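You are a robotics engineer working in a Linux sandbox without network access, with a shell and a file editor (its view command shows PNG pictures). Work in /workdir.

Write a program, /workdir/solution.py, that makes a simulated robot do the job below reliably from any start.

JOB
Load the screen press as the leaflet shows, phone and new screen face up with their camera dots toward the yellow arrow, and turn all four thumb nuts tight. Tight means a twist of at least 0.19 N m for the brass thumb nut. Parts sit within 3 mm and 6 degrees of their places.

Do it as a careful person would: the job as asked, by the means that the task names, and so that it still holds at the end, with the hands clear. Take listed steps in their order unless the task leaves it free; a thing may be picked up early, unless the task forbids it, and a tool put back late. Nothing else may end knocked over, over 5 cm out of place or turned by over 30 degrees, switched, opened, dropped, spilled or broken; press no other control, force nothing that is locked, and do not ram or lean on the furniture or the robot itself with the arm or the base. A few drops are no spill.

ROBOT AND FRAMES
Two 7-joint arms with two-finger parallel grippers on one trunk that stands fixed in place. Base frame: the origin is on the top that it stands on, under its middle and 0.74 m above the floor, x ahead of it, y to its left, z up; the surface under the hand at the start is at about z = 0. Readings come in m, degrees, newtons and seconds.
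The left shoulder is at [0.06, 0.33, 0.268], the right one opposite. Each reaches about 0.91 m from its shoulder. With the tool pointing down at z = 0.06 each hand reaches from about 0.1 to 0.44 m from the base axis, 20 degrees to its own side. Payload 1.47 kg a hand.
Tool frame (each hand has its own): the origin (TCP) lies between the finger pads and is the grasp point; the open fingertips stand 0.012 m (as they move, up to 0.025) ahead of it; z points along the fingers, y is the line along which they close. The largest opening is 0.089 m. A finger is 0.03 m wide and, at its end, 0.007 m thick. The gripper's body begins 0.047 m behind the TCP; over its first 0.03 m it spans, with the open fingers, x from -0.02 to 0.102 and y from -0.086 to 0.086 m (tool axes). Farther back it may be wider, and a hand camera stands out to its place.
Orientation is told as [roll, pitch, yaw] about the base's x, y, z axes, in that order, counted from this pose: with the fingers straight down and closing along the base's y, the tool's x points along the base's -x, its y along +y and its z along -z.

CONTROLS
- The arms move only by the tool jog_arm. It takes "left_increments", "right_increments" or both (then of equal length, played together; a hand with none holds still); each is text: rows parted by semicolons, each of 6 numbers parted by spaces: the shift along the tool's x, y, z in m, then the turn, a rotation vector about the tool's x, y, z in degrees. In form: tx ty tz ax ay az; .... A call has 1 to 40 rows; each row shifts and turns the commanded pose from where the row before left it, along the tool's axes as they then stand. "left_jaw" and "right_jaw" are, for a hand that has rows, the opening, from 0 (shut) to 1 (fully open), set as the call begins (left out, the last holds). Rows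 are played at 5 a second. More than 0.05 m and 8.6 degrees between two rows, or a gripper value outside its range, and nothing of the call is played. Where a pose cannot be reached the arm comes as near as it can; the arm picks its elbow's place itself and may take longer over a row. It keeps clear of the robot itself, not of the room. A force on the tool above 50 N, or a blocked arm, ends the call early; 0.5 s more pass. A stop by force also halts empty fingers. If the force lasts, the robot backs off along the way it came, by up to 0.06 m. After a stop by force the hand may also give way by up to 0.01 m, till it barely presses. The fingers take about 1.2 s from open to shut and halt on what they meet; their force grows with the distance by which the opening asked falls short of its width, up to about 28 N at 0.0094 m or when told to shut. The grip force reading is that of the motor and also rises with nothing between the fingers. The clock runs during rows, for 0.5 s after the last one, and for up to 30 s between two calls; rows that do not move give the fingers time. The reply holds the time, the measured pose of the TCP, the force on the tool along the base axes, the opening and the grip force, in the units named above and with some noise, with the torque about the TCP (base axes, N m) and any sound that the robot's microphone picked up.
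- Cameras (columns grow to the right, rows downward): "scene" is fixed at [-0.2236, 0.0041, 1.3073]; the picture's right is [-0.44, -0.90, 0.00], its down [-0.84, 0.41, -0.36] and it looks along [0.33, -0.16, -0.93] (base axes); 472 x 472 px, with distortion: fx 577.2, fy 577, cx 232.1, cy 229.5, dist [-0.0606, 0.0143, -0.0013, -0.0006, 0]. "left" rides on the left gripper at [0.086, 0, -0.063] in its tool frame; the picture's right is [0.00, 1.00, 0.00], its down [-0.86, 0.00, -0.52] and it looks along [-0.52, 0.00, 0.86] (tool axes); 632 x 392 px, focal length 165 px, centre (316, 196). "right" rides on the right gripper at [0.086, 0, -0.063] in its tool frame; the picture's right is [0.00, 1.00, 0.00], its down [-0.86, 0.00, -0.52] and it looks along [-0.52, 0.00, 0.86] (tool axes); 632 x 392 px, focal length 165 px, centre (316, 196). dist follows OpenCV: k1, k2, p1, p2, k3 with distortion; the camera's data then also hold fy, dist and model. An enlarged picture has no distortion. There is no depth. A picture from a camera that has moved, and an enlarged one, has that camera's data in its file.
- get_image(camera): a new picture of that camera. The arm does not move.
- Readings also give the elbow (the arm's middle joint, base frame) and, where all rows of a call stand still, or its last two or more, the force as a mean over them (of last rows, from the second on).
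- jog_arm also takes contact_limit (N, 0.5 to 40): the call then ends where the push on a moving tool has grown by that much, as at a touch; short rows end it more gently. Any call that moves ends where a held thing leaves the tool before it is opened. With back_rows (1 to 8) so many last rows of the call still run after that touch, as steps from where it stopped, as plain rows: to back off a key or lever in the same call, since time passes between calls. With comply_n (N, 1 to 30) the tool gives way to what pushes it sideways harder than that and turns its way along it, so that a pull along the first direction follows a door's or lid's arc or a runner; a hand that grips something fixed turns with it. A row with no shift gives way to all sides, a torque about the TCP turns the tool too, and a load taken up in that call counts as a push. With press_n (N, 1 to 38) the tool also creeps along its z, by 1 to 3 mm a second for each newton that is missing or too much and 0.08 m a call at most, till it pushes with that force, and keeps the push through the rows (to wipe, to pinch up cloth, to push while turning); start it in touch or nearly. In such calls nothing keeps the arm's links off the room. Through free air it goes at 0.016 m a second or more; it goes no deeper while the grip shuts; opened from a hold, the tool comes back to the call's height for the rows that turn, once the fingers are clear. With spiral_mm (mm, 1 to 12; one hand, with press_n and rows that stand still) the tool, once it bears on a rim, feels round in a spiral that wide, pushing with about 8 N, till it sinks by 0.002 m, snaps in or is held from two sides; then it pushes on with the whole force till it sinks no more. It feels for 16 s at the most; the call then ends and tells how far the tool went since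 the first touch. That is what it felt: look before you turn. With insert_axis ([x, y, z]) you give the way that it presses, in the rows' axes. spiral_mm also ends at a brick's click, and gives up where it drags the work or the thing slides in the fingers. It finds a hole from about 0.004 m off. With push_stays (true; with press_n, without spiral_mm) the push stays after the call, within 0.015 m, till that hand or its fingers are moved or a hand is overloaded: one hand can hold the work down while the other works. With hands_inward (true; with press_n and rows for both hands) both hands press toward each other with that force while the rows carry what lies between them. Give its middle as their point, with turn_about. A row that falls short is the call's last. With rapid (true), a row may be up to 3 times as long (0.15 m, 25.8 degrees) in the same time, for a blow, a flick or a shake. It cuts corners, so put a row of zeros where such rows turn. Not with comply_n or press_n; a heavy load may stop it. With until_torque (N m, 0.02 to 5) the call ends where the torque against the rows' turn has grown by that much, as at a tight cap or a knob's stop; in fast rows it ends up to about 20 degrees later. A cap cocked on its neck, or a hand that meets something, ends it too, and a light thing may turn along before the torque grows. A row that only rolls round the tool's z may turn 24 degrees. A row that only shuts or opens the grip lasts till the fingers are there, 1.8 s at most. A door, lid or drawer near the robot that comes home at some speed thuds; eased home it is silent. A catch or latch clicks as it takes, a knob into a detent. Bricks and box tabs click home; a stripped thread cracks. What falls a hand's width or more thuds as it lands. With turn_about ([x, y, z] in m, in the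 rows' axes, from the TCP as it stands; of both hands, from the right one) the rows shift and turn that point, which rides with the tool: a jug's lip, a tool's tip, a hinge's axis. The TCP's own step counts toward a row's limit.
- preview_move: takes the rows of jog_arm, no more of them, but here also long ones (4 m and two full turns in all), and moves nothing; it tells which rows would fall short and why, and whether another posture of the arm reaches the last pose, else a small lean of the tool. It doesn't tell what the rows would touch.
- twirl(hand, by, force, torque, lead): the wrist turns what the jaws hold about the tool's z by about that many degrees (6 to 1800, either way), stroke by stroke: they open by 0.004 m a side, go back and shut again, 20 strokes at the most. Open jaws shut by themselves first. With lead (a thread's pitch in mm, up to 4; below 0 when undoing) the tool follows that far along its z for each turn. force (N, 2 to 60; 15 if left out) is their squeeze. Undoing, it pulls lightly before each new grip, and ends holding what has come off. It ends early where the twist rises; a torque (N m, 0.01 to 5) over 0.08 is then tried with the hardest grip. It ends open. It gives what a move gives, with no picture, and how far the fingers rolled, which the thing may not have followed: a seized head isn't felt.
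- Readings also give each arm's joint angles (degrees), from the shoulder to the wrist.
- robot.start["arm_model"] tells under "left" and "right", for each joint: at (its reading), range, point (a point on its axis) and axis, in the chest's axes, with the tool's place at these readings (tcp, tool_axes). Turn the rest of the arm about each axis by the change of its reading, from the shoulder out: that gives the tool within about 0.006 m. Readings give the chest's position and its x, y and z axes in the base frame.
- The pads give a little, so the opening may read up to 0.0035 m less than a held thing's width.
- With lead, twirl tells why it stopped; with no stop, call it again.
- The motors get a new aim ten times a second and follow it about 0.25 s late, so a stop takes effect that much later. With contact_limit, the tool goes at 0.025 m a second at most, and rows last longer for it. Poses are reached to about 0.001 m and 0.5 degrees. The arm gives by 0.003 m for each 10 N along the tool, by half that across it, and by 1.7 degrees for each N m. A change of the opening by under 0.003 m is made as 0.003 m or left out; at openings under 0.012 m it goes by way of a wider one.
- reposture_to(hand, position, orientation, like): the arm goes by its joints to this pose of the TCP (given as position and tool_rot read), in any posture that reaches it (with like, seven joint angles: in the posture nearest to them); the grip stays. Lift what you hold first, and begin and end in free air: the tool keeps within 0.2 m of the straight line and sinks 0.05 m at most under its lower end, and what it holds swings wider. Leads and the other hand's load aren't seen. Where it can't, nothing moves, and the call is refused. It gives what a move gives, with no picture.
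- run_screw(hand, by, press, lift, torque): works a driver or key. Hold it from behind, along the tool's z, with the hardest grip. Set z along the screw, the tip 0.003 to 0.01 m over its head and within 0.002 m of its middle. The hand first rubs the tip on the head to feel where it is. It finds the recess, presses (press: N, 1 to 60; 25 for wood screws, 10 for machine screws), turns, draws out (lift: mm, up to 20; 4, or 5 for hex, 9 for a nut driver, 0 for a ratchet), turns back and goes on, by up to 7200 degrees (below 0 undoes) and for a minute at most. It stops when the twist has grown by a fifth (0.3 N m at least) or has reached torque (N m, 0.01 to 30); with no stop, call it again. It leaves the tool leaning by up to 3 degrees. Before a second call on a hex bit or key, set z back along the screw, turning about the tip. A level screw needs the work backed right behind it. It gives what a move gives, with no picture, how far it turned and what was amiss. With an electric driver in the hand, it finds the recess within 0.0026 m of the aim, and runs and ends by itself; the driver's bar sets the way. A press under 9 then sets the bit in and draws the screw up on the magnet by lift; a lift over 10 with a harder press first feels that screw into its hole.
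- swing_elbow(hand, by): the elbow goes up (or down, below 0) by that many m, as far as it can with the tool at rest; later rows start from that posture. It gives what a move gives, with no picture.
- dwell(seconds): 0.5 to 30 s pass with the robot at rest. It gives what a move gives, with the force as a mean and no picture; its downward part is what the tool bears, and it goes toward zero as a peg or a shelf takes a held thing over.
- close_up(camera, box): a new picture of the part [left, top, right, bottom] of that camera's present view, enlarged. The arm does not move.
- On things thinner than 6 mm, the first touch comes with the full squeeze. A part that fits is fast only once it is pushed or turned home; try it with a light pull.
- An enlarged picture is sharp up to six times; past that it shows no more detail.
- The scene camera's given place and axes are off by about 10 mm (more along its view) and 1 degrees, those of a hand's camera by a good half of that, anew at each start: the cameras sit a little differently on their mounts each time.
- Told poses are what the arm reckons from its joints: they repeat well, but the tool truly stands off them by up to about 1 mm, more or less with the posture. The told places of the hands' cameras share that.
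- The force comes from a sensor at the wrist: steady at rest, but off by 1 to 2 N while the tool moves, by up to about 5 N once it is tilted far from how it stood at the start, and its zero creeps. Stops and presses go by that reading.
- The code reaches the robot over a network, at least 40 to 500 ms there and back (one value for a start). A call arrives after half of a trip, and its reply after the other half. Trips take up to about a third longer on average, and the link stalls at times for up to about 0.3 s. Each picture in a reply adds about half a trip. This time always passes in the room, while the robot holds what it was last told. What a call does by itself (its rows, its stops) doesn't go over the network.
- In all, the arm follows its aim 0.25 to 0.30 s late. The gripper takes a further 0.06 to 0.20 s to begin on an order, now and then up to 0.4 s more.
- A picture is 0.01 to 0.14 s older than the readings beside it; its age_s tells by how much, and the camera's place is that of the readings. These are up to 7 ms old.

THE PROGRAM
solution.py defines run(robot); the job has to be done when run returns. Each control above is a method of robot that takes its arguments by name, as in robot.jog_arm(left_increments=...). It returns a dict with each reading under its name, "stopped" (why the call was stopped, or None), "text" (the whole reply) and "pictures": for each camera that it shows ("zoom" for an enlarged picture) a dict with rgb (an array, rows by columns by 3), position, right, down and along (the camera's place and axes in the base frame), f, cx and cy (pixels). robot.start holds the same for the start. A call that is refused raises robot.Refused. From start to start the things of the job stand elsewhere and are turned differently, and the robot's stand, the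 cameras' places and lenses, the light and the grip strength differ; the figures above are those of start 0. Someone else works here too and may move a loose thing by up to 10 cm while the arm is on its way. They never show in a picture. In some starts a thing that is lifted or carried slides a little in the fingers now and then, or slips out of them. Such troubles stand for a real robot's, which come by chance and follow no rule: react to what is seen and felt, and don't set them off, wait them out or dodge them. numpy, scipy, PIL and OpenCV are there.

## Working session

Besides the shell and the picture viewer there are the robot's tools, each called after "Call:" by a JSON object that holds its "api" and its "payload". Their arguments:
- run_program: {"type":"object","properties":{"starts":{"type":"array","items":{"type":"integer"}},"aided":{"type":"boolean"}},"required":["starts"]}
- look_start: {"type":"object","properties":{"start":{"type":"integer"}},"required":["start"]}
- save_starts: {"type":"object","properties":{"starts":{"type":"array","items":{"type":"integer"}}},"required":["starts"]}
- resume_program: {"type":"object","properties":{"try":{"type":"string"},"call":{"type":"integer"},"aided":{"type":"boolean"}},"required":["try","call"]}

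Start 0 reads:
t: 0.0
left_position: [0.4591, -0.0597, 0.2203]
left_tool_rot: [0.0, 0.0, 0.0]
left_force: [0.0, 0.0, 0.0]
left_wrist_torque: [0.0, 0.0, 0.0]
left_opening: 0.0888
left_grasp_force: 0.1
left_joint angles: [35.3, 17.4, 10.5, 96.3, -3.4, 66.6, -133.4]
left_elbow: [0.1661, 0.243, 0.5321]
right_position: [0.4389, -0.4925, 0.2905]
right_tool_rot: [-0.1, 0.0, -0.1]
right_force: [0.0, 0.0, 0.0]
right_wrist_torque: [0.0, 0.0, 0.0]
right_opening: 0.0888
right_grasp_force: 0.0
right_joint angles: [-71.1, -18.0, 42.0, 119.9, 12.3, 74.0, 146.2]
right_elbow: [0.076, -0.268, 0.5592]
chest position: [0.0, 0.0, 0.2679]
chest axes: [[1.0, -0.0002, 0.0], [0.0002, 1.0, 0.0], [0.0, 0.0, 1.0]]
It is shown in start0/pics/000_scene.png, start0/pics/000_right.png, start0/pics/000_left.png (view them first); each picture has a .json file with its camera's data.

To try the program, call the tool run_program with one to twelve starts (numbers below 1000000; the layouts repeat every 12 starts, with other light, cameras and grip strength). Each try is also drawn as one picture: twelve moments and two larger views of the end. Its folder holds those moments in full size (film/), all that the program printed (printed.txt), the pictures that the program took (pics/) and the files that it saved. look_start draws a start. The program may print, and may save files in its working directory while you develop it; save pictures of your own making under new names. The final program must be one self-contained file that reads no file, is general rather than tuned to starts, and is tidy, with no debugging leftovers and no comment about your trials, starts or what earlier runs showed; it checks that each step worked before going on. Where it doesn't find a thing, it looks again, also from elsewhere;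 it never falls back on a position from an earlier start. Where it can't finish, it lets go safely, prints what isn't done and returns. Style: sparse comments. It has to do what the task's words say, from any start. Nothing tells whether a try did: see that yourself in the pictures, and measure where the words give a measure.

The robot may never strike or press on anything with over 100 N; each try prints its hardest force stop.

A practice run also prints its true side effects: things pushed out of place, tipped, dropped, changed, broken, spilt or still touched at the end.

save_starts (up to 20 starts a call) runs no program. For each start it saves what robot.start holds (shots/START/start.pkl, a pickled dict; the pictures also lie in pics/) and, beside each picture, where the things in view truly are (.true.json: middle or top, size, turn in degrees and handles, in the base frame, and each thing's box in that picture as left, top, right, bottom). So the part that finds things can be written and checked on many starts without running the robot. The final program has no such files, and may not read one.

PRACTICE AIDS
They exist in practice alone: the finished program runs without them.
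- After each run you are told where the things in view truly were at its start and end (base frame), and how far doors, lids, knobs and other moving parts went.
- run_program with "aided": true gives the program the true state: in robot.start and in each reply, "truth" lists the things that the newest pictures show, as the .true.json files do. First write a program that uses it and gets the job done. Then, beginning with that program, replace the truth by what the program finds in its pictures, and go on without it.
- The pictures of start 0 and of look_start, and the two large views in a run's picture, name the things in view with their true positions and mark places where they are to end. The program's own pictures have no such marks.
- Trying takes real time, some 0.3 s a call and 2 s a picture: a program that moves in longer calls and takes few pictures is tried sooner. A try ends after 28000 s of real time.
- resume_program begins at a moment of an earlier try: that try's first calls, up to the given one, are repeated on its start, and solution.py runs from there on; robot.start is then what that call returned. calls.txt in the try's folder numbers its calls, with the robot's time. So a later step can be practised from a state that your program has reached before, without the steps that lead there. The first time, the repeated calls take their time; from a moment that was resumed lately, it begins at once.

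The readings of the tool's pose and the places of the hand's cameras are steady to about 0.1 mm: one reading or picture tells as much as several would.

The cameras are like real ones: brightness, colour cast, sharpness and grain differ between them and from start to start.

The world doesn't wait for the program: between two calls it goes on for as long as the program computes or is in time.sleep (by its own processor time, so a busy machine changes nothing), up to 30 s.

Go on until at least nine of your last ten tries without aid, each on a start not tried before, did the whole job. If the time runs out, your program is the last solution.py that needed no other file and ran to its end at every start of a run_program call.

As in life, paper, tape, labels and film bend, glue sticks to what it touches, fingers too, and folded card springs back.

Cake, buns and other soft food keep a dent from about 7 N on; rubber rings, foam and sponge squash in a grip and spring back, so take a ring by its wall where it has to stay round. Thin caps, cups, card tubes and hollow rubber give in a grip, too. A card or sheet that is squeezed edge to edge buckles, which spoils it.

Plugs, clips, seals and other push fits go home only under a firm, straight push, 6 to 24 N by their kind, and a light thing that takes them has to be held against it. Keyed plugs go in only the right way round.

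```bash
cd /workdir; ls -laR . | head -60; cat start0/pics/*.json
```

```text
.:
total 16
drwxr-xr-x  4 agent agent 4096 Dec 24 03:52 .
drwxr-xr-x 22 root  root  4096 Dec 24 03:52 ..
drwxr-xr-x  2 agent agent 4096 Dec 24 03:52 pics
drwxr-xr-x  3 agent agent 4096 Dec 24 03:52 start0

./pics:
total 8
drwxr-xr-x 2 agent agent 4096 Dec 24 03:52 .
drwxr-xr-x 4 agent agent 4096 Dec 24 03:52 ..

./start0:
total 12
drwxr-xr-x 3 agent agent 4096 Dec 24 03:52 .
drwxr-xr-x 4 agent agent 4096 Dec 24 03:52 ..
drwxr-xr-x 2 agent agent 4096 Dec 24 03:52 pics

./start0/pics:
total 1104
drwxr-xr-x 2 agent agent   4096 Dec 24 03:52 .
drwxr-xr-x 3 agent agent   4096 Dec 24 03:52 ..
-rw-r--r-- 1 agent agent    195 Jan  1  1970 000_left.json
-rw-r--r-- 1 agent agent 360961 Jan  1  1970 000_left.png
-rw-r--r-- 1 agent agent    197 Jan  1  1970 000_right.json
-rw-r--r-- 1 agent agent 372861 Jan  1  1970 000_right.png
-rw-r--r-- 1 agent agent    280 Jan  1  1970 000_scene.json
-rw-r--r-- 1 agent agent 367099 Jan  1  1970 000_scene.png
{"position": [0.3732, -0.0595, 0.2829], "right": [0.0015, 1.0, 0.0014], "down": [0.8555, -0.0021, 0.5179], "along": [0.5179, 0.0004, -0.8555], "f": 165.3, "cx": 316.0, "cy": 196.0, "age_s": 0.02}{"position": [0.3524, -0.4935, 0.3527], "right": [0.0028, 1.0, 0.0002], "down": [0.8555, -0.0024, 0.5179], "along": [0.5179, -0.0013, -0.8555], "f": 165.3, "cx": 316.0, "cy": 196.0, "age_s": 0.033}{"position": [-0.2236, 0.0041, 1.3073], "right": [-0.4351, -0.9004, 0.0], "down": [-0.8396, 0.4057, -0.3614], "along": [0.3254, -0.1572, -0.9324], "f": 577.2, "cx": 232.1, "cy": 229.5, "fy": 577.0, "dist": [-0.0606, 0.0143, -0.0013, -0.0006, 0], "model": "radial", "age_s": 0.038}
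```

View /workdir/start0/pics/000_scene.png

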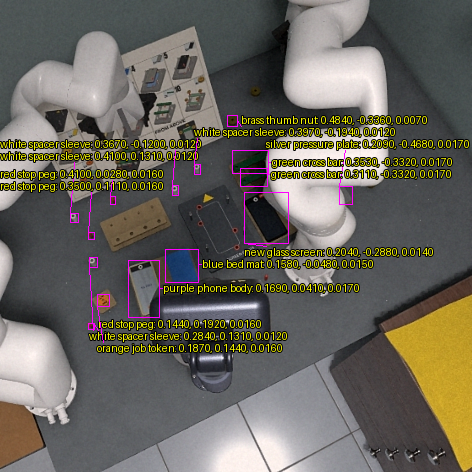

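View /workdir/start0/pics/000_left.png

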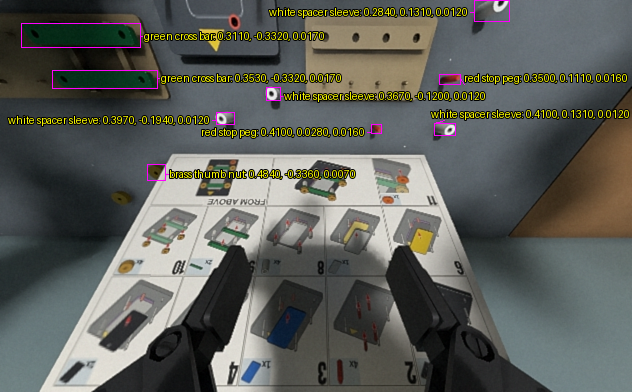

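View /workdir/start0/pics/000_right.png

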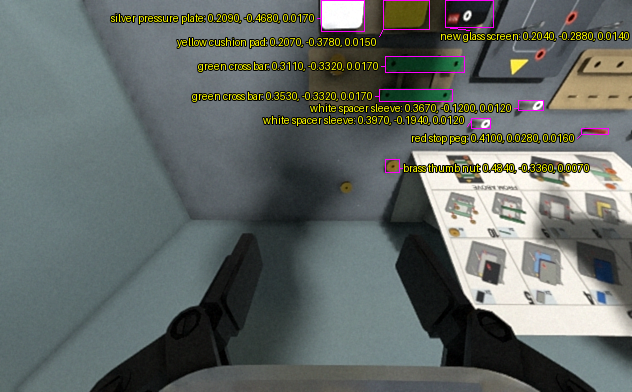

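Call:
{"api": "save_starts", "payload": {"starts": [0,1,2,3,4,5,6,7,8,9,10,11]}}

```text
shots/0: start.pkl, pics/000_scene.true.json, pics/000_right.true.json, pics/000_left.true.json
shots/1: start.pkl, pics/000_scene.true.json, pics/000_right.true.json, pics/000_left.true.json
shots/2: start.pkl, pics/000_scene.true.json, pics/000_right.true.json, pics/000_left.true.json
shots/3: start.pkl, pics/000_scene.true.json, pics/000_right.true.json, pics/000_left.true.json
shots/4: start.pkl, pics/000_scene.true.json, pics/000_right.true.json, pics/000_left.true.json
shots/5: start.pkl, pics/000_scene.true.json, pics/000_right.true.json, pics/000_left.true.json
shots/6: start.pkl, pics/000_scene.true.json, pics/000_right.true.json, pics/000_left.true.json
shots/7: start.pkl, pics/000_scene.true.json, pics/000_right.true.json, pics/000_left.true.json
shots/8: start.pkl, pics/000_scene.true.json, pics/000_right.true.json, pics/000_left.true.json
shots/9: start.pkl, pics/000_scene.true.json, pics/000_right.true.json, pics/000_left.true.json
shots/10: start.pkl, pics/000_scene.true.json, pics/000_right.true.json, pics/000_left.true.json
shots/11: start.pkl, pics/000_scene.true.json, pics/000_right.true.json, pics/000_left.true.json
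```

Call:
{"api": "look_start", "payload": {"start": 1}}

```text
t: 0.0
left_position: [0.4626, -0.0034, 0.2419]
left_tool_rot: [0.0, 0.0, -0.2]
left_force: [0.0, 0.0, 0.0]
left_wrist_torque: [0.0, 0.0, 0.0]
left_opening: 0.0888
left_grasp_force: 0.0
left_joint angles: [32.1, 9.7, 8.2, 102.9, -1.5, 67.6, -139.5]
left_elbow: [0.1408, 0.2698, 0.548]
right_position: [0.367, -0.5036, 0.257]
right_tool_rot: [-0.1, 0.0, -0.1]
right_force: [0.0, 0.0, 0.0]
right_wrist_torque: [0.0, 0.0, 0.0]
right_opening: 0.0888
right_grasp_force: 0.0
right_joint angles: [-61.5, -27.3, 27.4, 135.0, 12.9, 70.0, 138.8]
right_elbow: [0.0369, -0.237, 0.5501]
chest position: [0.0001, -0.0001, 0.2681]
chest axes: [[1.0, -0.0002, 0.0], [0.0002, 1.0, 0.0], [0.0, 0.0, 1.0]]
pictures: runs/002_start1/pics/000_scene.png, runs/002_start1/pics/000_right.png, runs/002_start1/pics/000_left.png
```

```bash
cd /workdir; nproc; free -g; python3 -V; cat shots/0/pics/000_scene.true.json; echo; cat shots/0/pics/000_left.true.json; echo; python3 -c "
import pickle
d=pickle.load(open('shots/0/start.pkl','rb'))
for k,v in d.items():
    if k=='pictures':
        for c,p in v.items(): print(c,{a:(b if a!='rgb' else b.shape) for a,b in p.items()})
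    else: print(k,repr(v))
"
```

```text
2
               total        used        free      shared  buff/cache   available
Mem:               3           0           3           0           0           3
Swap:              0           0           0
Python 3.13.15
{"time_s": 0.0, "things": [{"name": "blue bed mat", "centre": [0.158, -0.048, 0.015], "size": [0.058, 0.124, 0.003], "yaw": -97.0, "tilt": 0, "foot_top_z": [0.013, 0.016], "box": [165, 249, 198, 282]}, {"name": "purple phone body", "centre": [0.169, 0.041, 0.017], "size": [0.058, 0.124, 0.008], "yaw": -97.0, "tilt": 0, "foot_top_z": [0.013, 0.021], "box": [128, 260, 159, 317]}, {"name": "new glass screen", "centre": [0.204, -0.288, 0.014], "size": [0.058, 0.124, 0.002], "yaw": -88.0, "tilt": 0, "foot_top_z": [0.013, 0.015], "box": [244, 192, 288, 243]}, {"name": "yellow cushion pad", "centre": [0.207, -0.378, 0.015], "size": [0.058, 0.124, 0.004], "yaw": -88.0, "tilt": 0, "foot_top_z": [0.013, 0.017]}, {"name": "silver pressure plate", "centre": [0.209, -0.468, 0.017], "size": [0.058, 0.124, 0.008], "yaw": -88.0, "tilt": 0, "foot_top_z": [0.013, 0.021], "box": [339, 186, 352, 204]}, {"name": "red stop peg", "centre": [0.144, 0.192, 0.016], "size": [0.008, 0.008, 0.031], "yaw": 143.0, "tilt": 0, "foot_top_z": [0.0, 0.031], "box": [88, 323, 94, 329]}, {"name": "white spacer sleeve", "centre": [0.41, 0.131, 0.012], "size": [0.014, 0.014, 0.025], "yaw": -44.0, "tilt": 0, "foot_top_z": [0.0, 0.025], "box": [70, 213, 78, 222]}, {"name": "red stop peg", "centre": [0.35, 0.111, 0.016], "size": [0.008, 0.008, 0.031], "yaw": 143.0, "tilt": 0, "foot_top_z": [0.0, 0.031], "box": [88, 232, 94, 239]}, {"name": "white spacer sleeve", "centre": [0.367, -0.12, 0.012], "size": [0.014, 0.014, 0.025], "yaw": -63.0, "tilt": 0, "foot_top_z":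 [0.0, 0.025], "box": [172, 185, 178, 195]}, {"name": "red stop peg", "centre": [0.41, 0.028, 0.016], "size": [0.008, 0.008, 0.031], "yaw": -141.0, "tilt": 0, "foot_top_z": [0.0, 0.031], "box": [110, 196, 115, 204]}, {"name": "white spacer sleeve", "centre": [0.397, -0.194, 0.012], "size": [0.014, 0.014, 0.025], "yaw": 171.0, "tilt": 0, "foot_top_z": [0.0, 0.025], "box": [194, 164, 200, 174]}, {"name": "white spacer sleeve", "centre": [0.284, 0.131, 0.012], "size": [0.014, 0.014, 0.025], "yaw": 174.0, "tilt": 0, "foot_top_z": [0.0, 0.025], "box": [89, 257, 97, 267]}, {"name": "green cross bar", "centre": [0.311, -0.332, 0.017], "size": [0.118, 0.018, 0.008], "yaw": -90.0, "tilt": 0, "foot_top_z": [0.013, 0.021], "box": [240, 168, 267, 186]}, {"name": "green cross bar", "centre": [0.353, -0.332, 0.017], "size": [0.118, 0.018, 0.008], "yaw": -90.0, "tilt": 0, "foot_top_z": [0.013, 0.021], "box": [232, 150, 268, 173]}, {"name": "orange job token", "centre": [0.187, 0.144, 0.016], "size": [0.026, 0.026, 0.005], "yaw": -82.0, "tilt": 0, "foot_top_z": [0.013, 0.018], "box": [97, 294, 109, 306]}, {"name": "brass thumb nut", "centre": [0.484, -0.336, 0.007], "size": [0.027, 0.027, 0.013], "yaw": 79.0, "tilt": 0, "foot_top_z": [0.0, 0.013], "box": [227, 115, 237, 126]}]}
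{"time_s": 0.0, "things": [{"name": "blue bed mat", "centre": [0.158, -0.048, 0.015], "size": [0.058, 0.124, 0.003], "yaw": -97.0, "tilt": 0, "foot_top_z": [0.013, 0.016]}, {"name": "purple phone body", "centre": [0.169, 0.041, 0.017], "size": [0.058, 0.124, 0.008], "yaw": -97.0, "tilt": 0, "foot_top_z": [0.013, 0.021]}, {"name": "new glass screen", "centre": [0.204, -0.288, 0.014], "size": [0.058, 0.124, 0.002], "yaw": -88.0, "tilt": 0, "foot_top_z": [0.013, 0.015]}, {"name": "yellow cushion pad", "centre": [0.207, -0.378, 0.015], "size": [0.058, 0.124, 0.004], "yaw": -88.0, "tilt": 0, "foot_top_z": [0.013, 0.017]}, {"name": "silver pressure plate", "centre": [0.209, -0.468, 0.017], "size": [0.058, 0.124, 0.008], "yaw": -88.0, "tilt": 0, "foot_top_z": [0.013, 0.021]}, {"name": "red stop peg", "centre": [0.144, 0.192, 0.016], "size": [0.008, 0.008, 0.031], "yaw": 143.0, "tilt": 0, "foot_top_z": [0.0, 0.031]}, {"name": "white spacer sleeve", "centre": [0.41, 0.131, 0.012], "size": [0.014, 0.014, 0.025], "yaw": -44.0, "tilt": 0, "foot_top_z": [0.0, 0.025], "box": [434, 123, 455, 135]}, {"name": "red stop peg", "centre": [0.35, 0.111, 0.016], "size": [0.008, 0.008, 0.031], "yaw": 143.0, "tilt": 0, "foot_top_z": [0.0, 0.031], "box": [439, 74, 460, 84]}, {"name": "white spacer sleeve", "centre": [0.367, -0.12, 0.012], "size": [0.014, 0.014, 0.025], "yaw": -63.0, "tilt": 0, "foot_top_z": [0.0, 0.025], "box": [266, 87, 280, 100]}, {"name": "red stop peg", "centre": [0.41, 0.028, 0.016], "size": [0.008, 0.008, 0.031], "yaw": -141.0, "tilt": 0, "foot_top_z": [0.0, 0.031], "box": [371, 124, 381, 133]}, {"name": "white spacer sleeve", "centre": [0.397, -0.194, 0.012], "size": [0.014, 0.014, 0.025], "yaw": 171.0, "tilt": 0, "foot_top_z": [0.0, 0.025], "box": [216, 112, 234, 124]}, {"name":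 "white spacer sleeve", "centre": [0.284, 0.131, 0.012], "size": [0.014, 0.014, 0.025], "yaw": 174.0, "tilt": 0, "foot_top_z": [0.0, 0.025], "box": [474, 0, 509, 21]}, {"name": "green cross bar", "centre": [0.311, -0.332, 0.017], "size": [0.118, 0.018, 0.008], "yaw": -90.0, "tilt": 0, "foot_top_z": [0.013, 0.021], "box": [21, 23, 140, 47]}, {"name": "green cross bar", "centre": [0.353, -0.332, 0.017], "size": [0.118, 0.018, 0.008], "yaw": -90.0, "tilt": 0, "foot_top_z": [0.013, 0.021], "box": [52, 70, 157, 88]}, {"name": "orange job token", "centre": [0.187, 0.144, 0.016], "size": [0.026, 0.026, 0.005], "yaw": -82.0, "tilt": 0, "foot_top_z": [0.013, 0.018]}, {"name": "brass thumb nut", "centre": [0.484, -0.336, 0.007], "size": [0.027, 0.027, 0.013], "yaw": 79.0, "tilt": 0, "foot_top_z": [0.0, 0.013], "box": [147, 164, 165, 180]}]}
stopped None
text 't: 0.0\nleft_position: [0.4591, -0.0597, 0.2203]\nleft_tool_rot: [0.0, 0.0, 0.0]\nleft_force: [0.0, 0.0, 0.0]\nleft_wrist_torque: [0.0, 0.0, 0.0]\nleft_opening: 0.0888\nleft_grasp_force: 0.1\nleft_joint angles: [35.3, 17.4, 10.5, 96.3, -3.4, 66.6, -133.4]\nleft_elbow: [0.1661, 0.243, 0.5321]\nright_position: [0.4389, -0.4925, 0.2905]\nright_tool_rot: [-0.1, 0.0, -0.1]\nright_force: [0.0, 0.0, 0.0]\nright_wrist_torque: [0.0, 0.0, 0.0]\nright_opening: 0.0888\nright_grasp_force: 0.0\nright_joint angles: [-71.1, -18.0, 42.0, 119.9, 12.3, 74.0, 146.2]\nright_elbow: [0.076, -0.268, 0.5592]\nchest position: [0.0, 0.0, 0.2679]\nchest axes: [[1.0, -0.0002, 0.0], [0.0002, 1.0, 0.0], [0.0, 0.0, 1.0]]'
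t 0.0
left_position [0.4591, -0.0597, 0.2203]
left_tool_rot [0.0, 0.0, 0.0]
left_force [0.0, 0.0, 0.0]
left_wrist_torque [0.0, 0.0, 0.0]
left_opening 0.0888
left_grasp_force 0.1
left_joint angles [35.3, 17.4, 10.5, 96.3, -3.4, 66.6, -133.4]
left_elbow [0.1661, 0.243, 0.5321]
right_position [0.4389, -0.4925, 0.2905]
right_tool_rot [-0.1, 0.0, -0.1]
right_force [0.0, 0.0, 0.0]
right_wrist_torque [0.0, 0.0, 0.0]
right_opening 0.0888
right_grasp_force 0.0
right_joint angles [-71.1, -18.0, 42.0, 119.9, 12.3, 74.0, 146.2]
right_elbow [0.076, -0.268, 0.5592]
chest position [0.0, 0.0, 0.2679]
chest axes [[1.0, -0.0002, 0.0], [0.0002, 1.0, 0.0], [0.0, 0.0, 1.0]]
scene {'position': array([-0.2236,  0.0041,  1.3073]), 'right': array([-0.4351, -0.9004,  0.    ]), 'down': array([-0.8396,  0.4057, -0.3614]), 'along': array([ 0.3254, -0.1572, -0.9324]), 'f': 577.2, 'cx': 232.1, 'cy': 229.5, 'fy': 577.0, 'dist': array([-0.0606,  0.0143, -0.0013, -0.0006,  0.    ]), 'model': 'radial', 'age_s': 0.038, 'rgb': (472, 472, 3)}
right {'position': array([ 0.3524, -0.4935,  0.3527]), 'right': array([2.8e-03, 1.0e+00, 2.0e-04]), 'down': array([ 0.8555, -0.0024,  0.5179]), 'along': array([ 0.5179, -0.0013, -0.8555]), 'f': 165.3, 'cx': 316.0, 'cy': 196.0, 'age_s': 0.033, 'rgb': (392, 632, 3)}
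left {'position': array([ 0.3732, -0.0595,  0.2829]), 'right': array([0.0015, 1.    , 0.0014]), 'down': array([ 0.8555, -0.0021,  0.5179]), 'along': array([ 5.179e-01,  4.000e-04, -8.555e-01]), 'f': 165.3, 'cx': 316.0, 'cy': 196.0, 'age_s': 0.02, 'rgb': (392, 632, 3)}
arm_model {'left': {'at': [35.25, 17.39, 10.46, 96.32, -3.4, 66.57, -133.43], 'range': [[-175.0, 175.0], [-116.0, 118.0], [-175.0, 175.0], [-3.0, 181.0], [-175.0, 175.0], [-95.0, 178.0], [-175.0, 175.0]], 'point': [[0.06, 0.33, 0.0], [0.06, 0.33, 0.0], [0.1315, 0.2794, 0.2796], [0.1663, 0.2432, 0.2642], [0.4067, -0.0043, 0.1991], [0.4067, -0.0043, 0.1991], [0.4589, -0.0595, 0.1021]], 'axis': [[0.0, 0.0, -1.0], [0.5772, 0.8166, 0.0], [-0.2441, 0.1725, -0.9543], [0.7091, 0.7031, -0.0543], [-0.6306, 0.6667, 0.3973], [0.7265, 0.6872, 0.0001], [-0.0003, 0.0002, 1.0]], 'slides': [False, False, False, False, False, False, False], 'tcp': [0.459, -0.0596, -0.0477], 'tool_axes': [[-1.0, 0.0004, -0.0003], [0.0004, 1.0, -0.0002], [0.0003, -0.0002, -1.0]]}, 'right': {'at': [-71.1, -17.97, 42.05, 119.88, 12.34, 73.97, 146.15], 'range': [[-175.0, 175.0], [-116.0, 118.0], [-175.0, 175.0], [-3.0, 181.0], [-175.0, 175.0], [-95.0, 178.0], [-175.0, 175.0]], 'point': [[0.06, -0.33, 0.0], [0.06, -0.33, 0.0], [0.0307, -0.2445, 0.2787], [0.076, -0.2682, 0.2908], [0.3757, -0.4498, 0.2692], [0.3757, -0.4498, 0.2692], [0.4388, -0.4924, 0.1723]], 'axis': [[0.0, 0.0, 1.0], [0.9461, 0.3239, 0.0], [-0.0999, 0.2919, 0.9512], [0.4962, 0.8433, -0.2066], [0.7976, -0.5368, -0.2753], [0.5581, 0.8298, -0.0012], [0.0001, -0.0014, -1.0]], 'slides': [False, False, False, False, False, False, False], 'tcp': [0.4388, -0.4926, 0.0225], 'tool_axes': [[-1.0, 0.0013, -0.0001], [0.0013, 1.0, -0.0014], [0.0001, -0.0014, -1.0]]}}
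```

View /workdir/runs/002_start1/pics/000_scene.png

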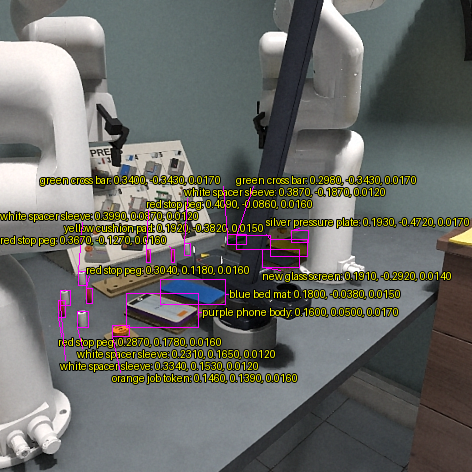

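```bash
cd /workdir; mkdir -p v; python3 -c "
import pickle,numpy as np
from PIL import Image
S=[pickle.load(open(f'shots/{i}/start.pkl','rb')) for i in range(12)]
for s in S: print(s['pictures']['scene']['position'],s['pictures']['scene']['rgb'].shape,s['pictures']['scene']['f'],s['pictures']['left']['f'],s['pictures']['right']['f'],s['pictures']['left']['rgb'].shape,s['left_position'],s['right_position'], s['chest position'])
for k in range(2):
  W=Image.new('RGB',(472*3,472*2))
  for i in range(6): W.paste(Image.fromarray(S[k*6+i]['pictures']['scene']['rgb']),(472*(i%3),472*(i//3)))
  W.save(f'v/scenes{k}.png')
for k in range(3):
  W=Image.new('RGB',(632*2,392*4))
  for i in range(4):
    for j,c in enumerate(['right','left']): W.paste(Image.fromarray(S[k*4+i]['pictures'][c]['rgb']),(632*j,392*i))
  W.save(f'v/hands{k}.png')
"
```

```text
[-0.2236  0.0041  1.3073] (472, 472, 3) 577.2 165.3 165.3 (392, 632, 3) [0.4591, -0.0597, 0.2203] [0.4389, -0.4925, 0.2905] [0.0, 0.0, 0.2679]
[-0.3928  0.4042  0.3709] (472, 472, 3) 405.7 165.3 165.3 (392, 632, 3) [0.4626, -0.0034, 0.2419] [0.367, -0.5036, 0.257] [0.0001, -0.0001, 0.2681]
[-0.0028 -0.0168  1.1005] (472, 472, 3) 498.0 165.3 165.3 (392, 632, 3) [0.4591, -0.0574, 0.2545] [0.3339, -0.4874, 0.3037] [-0.0, 0.0001, 0.2681]
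[-0.0952 -0.026   0.7746] (472, 472, 3) 257.7 165.3 165.3 (392, 632, 3) [0.4627, -0.0046, 0.338] [0.3941, -0.422, 0.2815] [0.0, 0.0001, 0.2679]
[0.0054 0.1249 1.0491] (472, 472, 3) 564.8 165.3 165.3 (392, 632, 3) [0.4626, -0.0014, 0.293] [0.3922, -0.4521, 0.298] [-0.0, -0.0, 0.268]
[-0.5906  0.5852  0.7802] (472, 472, 3) 598.7 165.3 165.3 (392, 632, 3) [0.463, -0.0108, 0.3339] [0.4252, -0.487, 0.3418] [-0.0001, 0.0001, 0.2681]
[0.0162 0.0082 1.0409] (472, 472, 3) 452.5 165.3 165.3 (392, 632, 3) [0.3861, -0.0656, 0.3039] [0.4127, -0.4299, 0.2846] [0.0, 0.0002, 0.268]
[0.0147 0.1081 1.0633] (472, 472, 3) 475.1 165.3 165.3 (392, 632, 3) [0.462, -0.029, 0.3261] [0.4021, -0.5073, 0.306] [0.0, 0.0, 0.2682]
[-0.0046 -0.079   1.1297] (472, 472, 3) 506.1 165.3 165.3 (392, 632, 3) [0.3873, -0.058, 0.321] [0.3334, -0.5103, 0.3505] [-0.0001, -0.0002, 0.2679]
[-0.4524  0.4548  0.3713] (472, 472, 3) 445.6 165.3 165.3 (392, 632, 3) [0.4613, -0.0415, 0.2202] [0.4073, -0.4948, 0.3143] [-0.0001, 0.0, 0.2681]
[-0.1505  0.2013  1.3625] (472, 472, 3) 591.5 165.3 165.3 (392, 632, 3) [0.4597, -0.0537, 0.2204] [0.3697, -0.4068, 0.3489] [-0.0, -0.0, 0.2681]
[-1.0000e-04  8.6400e-02  1.0414e+00] (472, 472, 3) 452.7 165.3 165.3 (392, 632, 3) [0.3848, -0.0731, 0.3251] [0.4034, -0.4916, 0.3028] [0.0001, -0.0001, 0.2681]
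```

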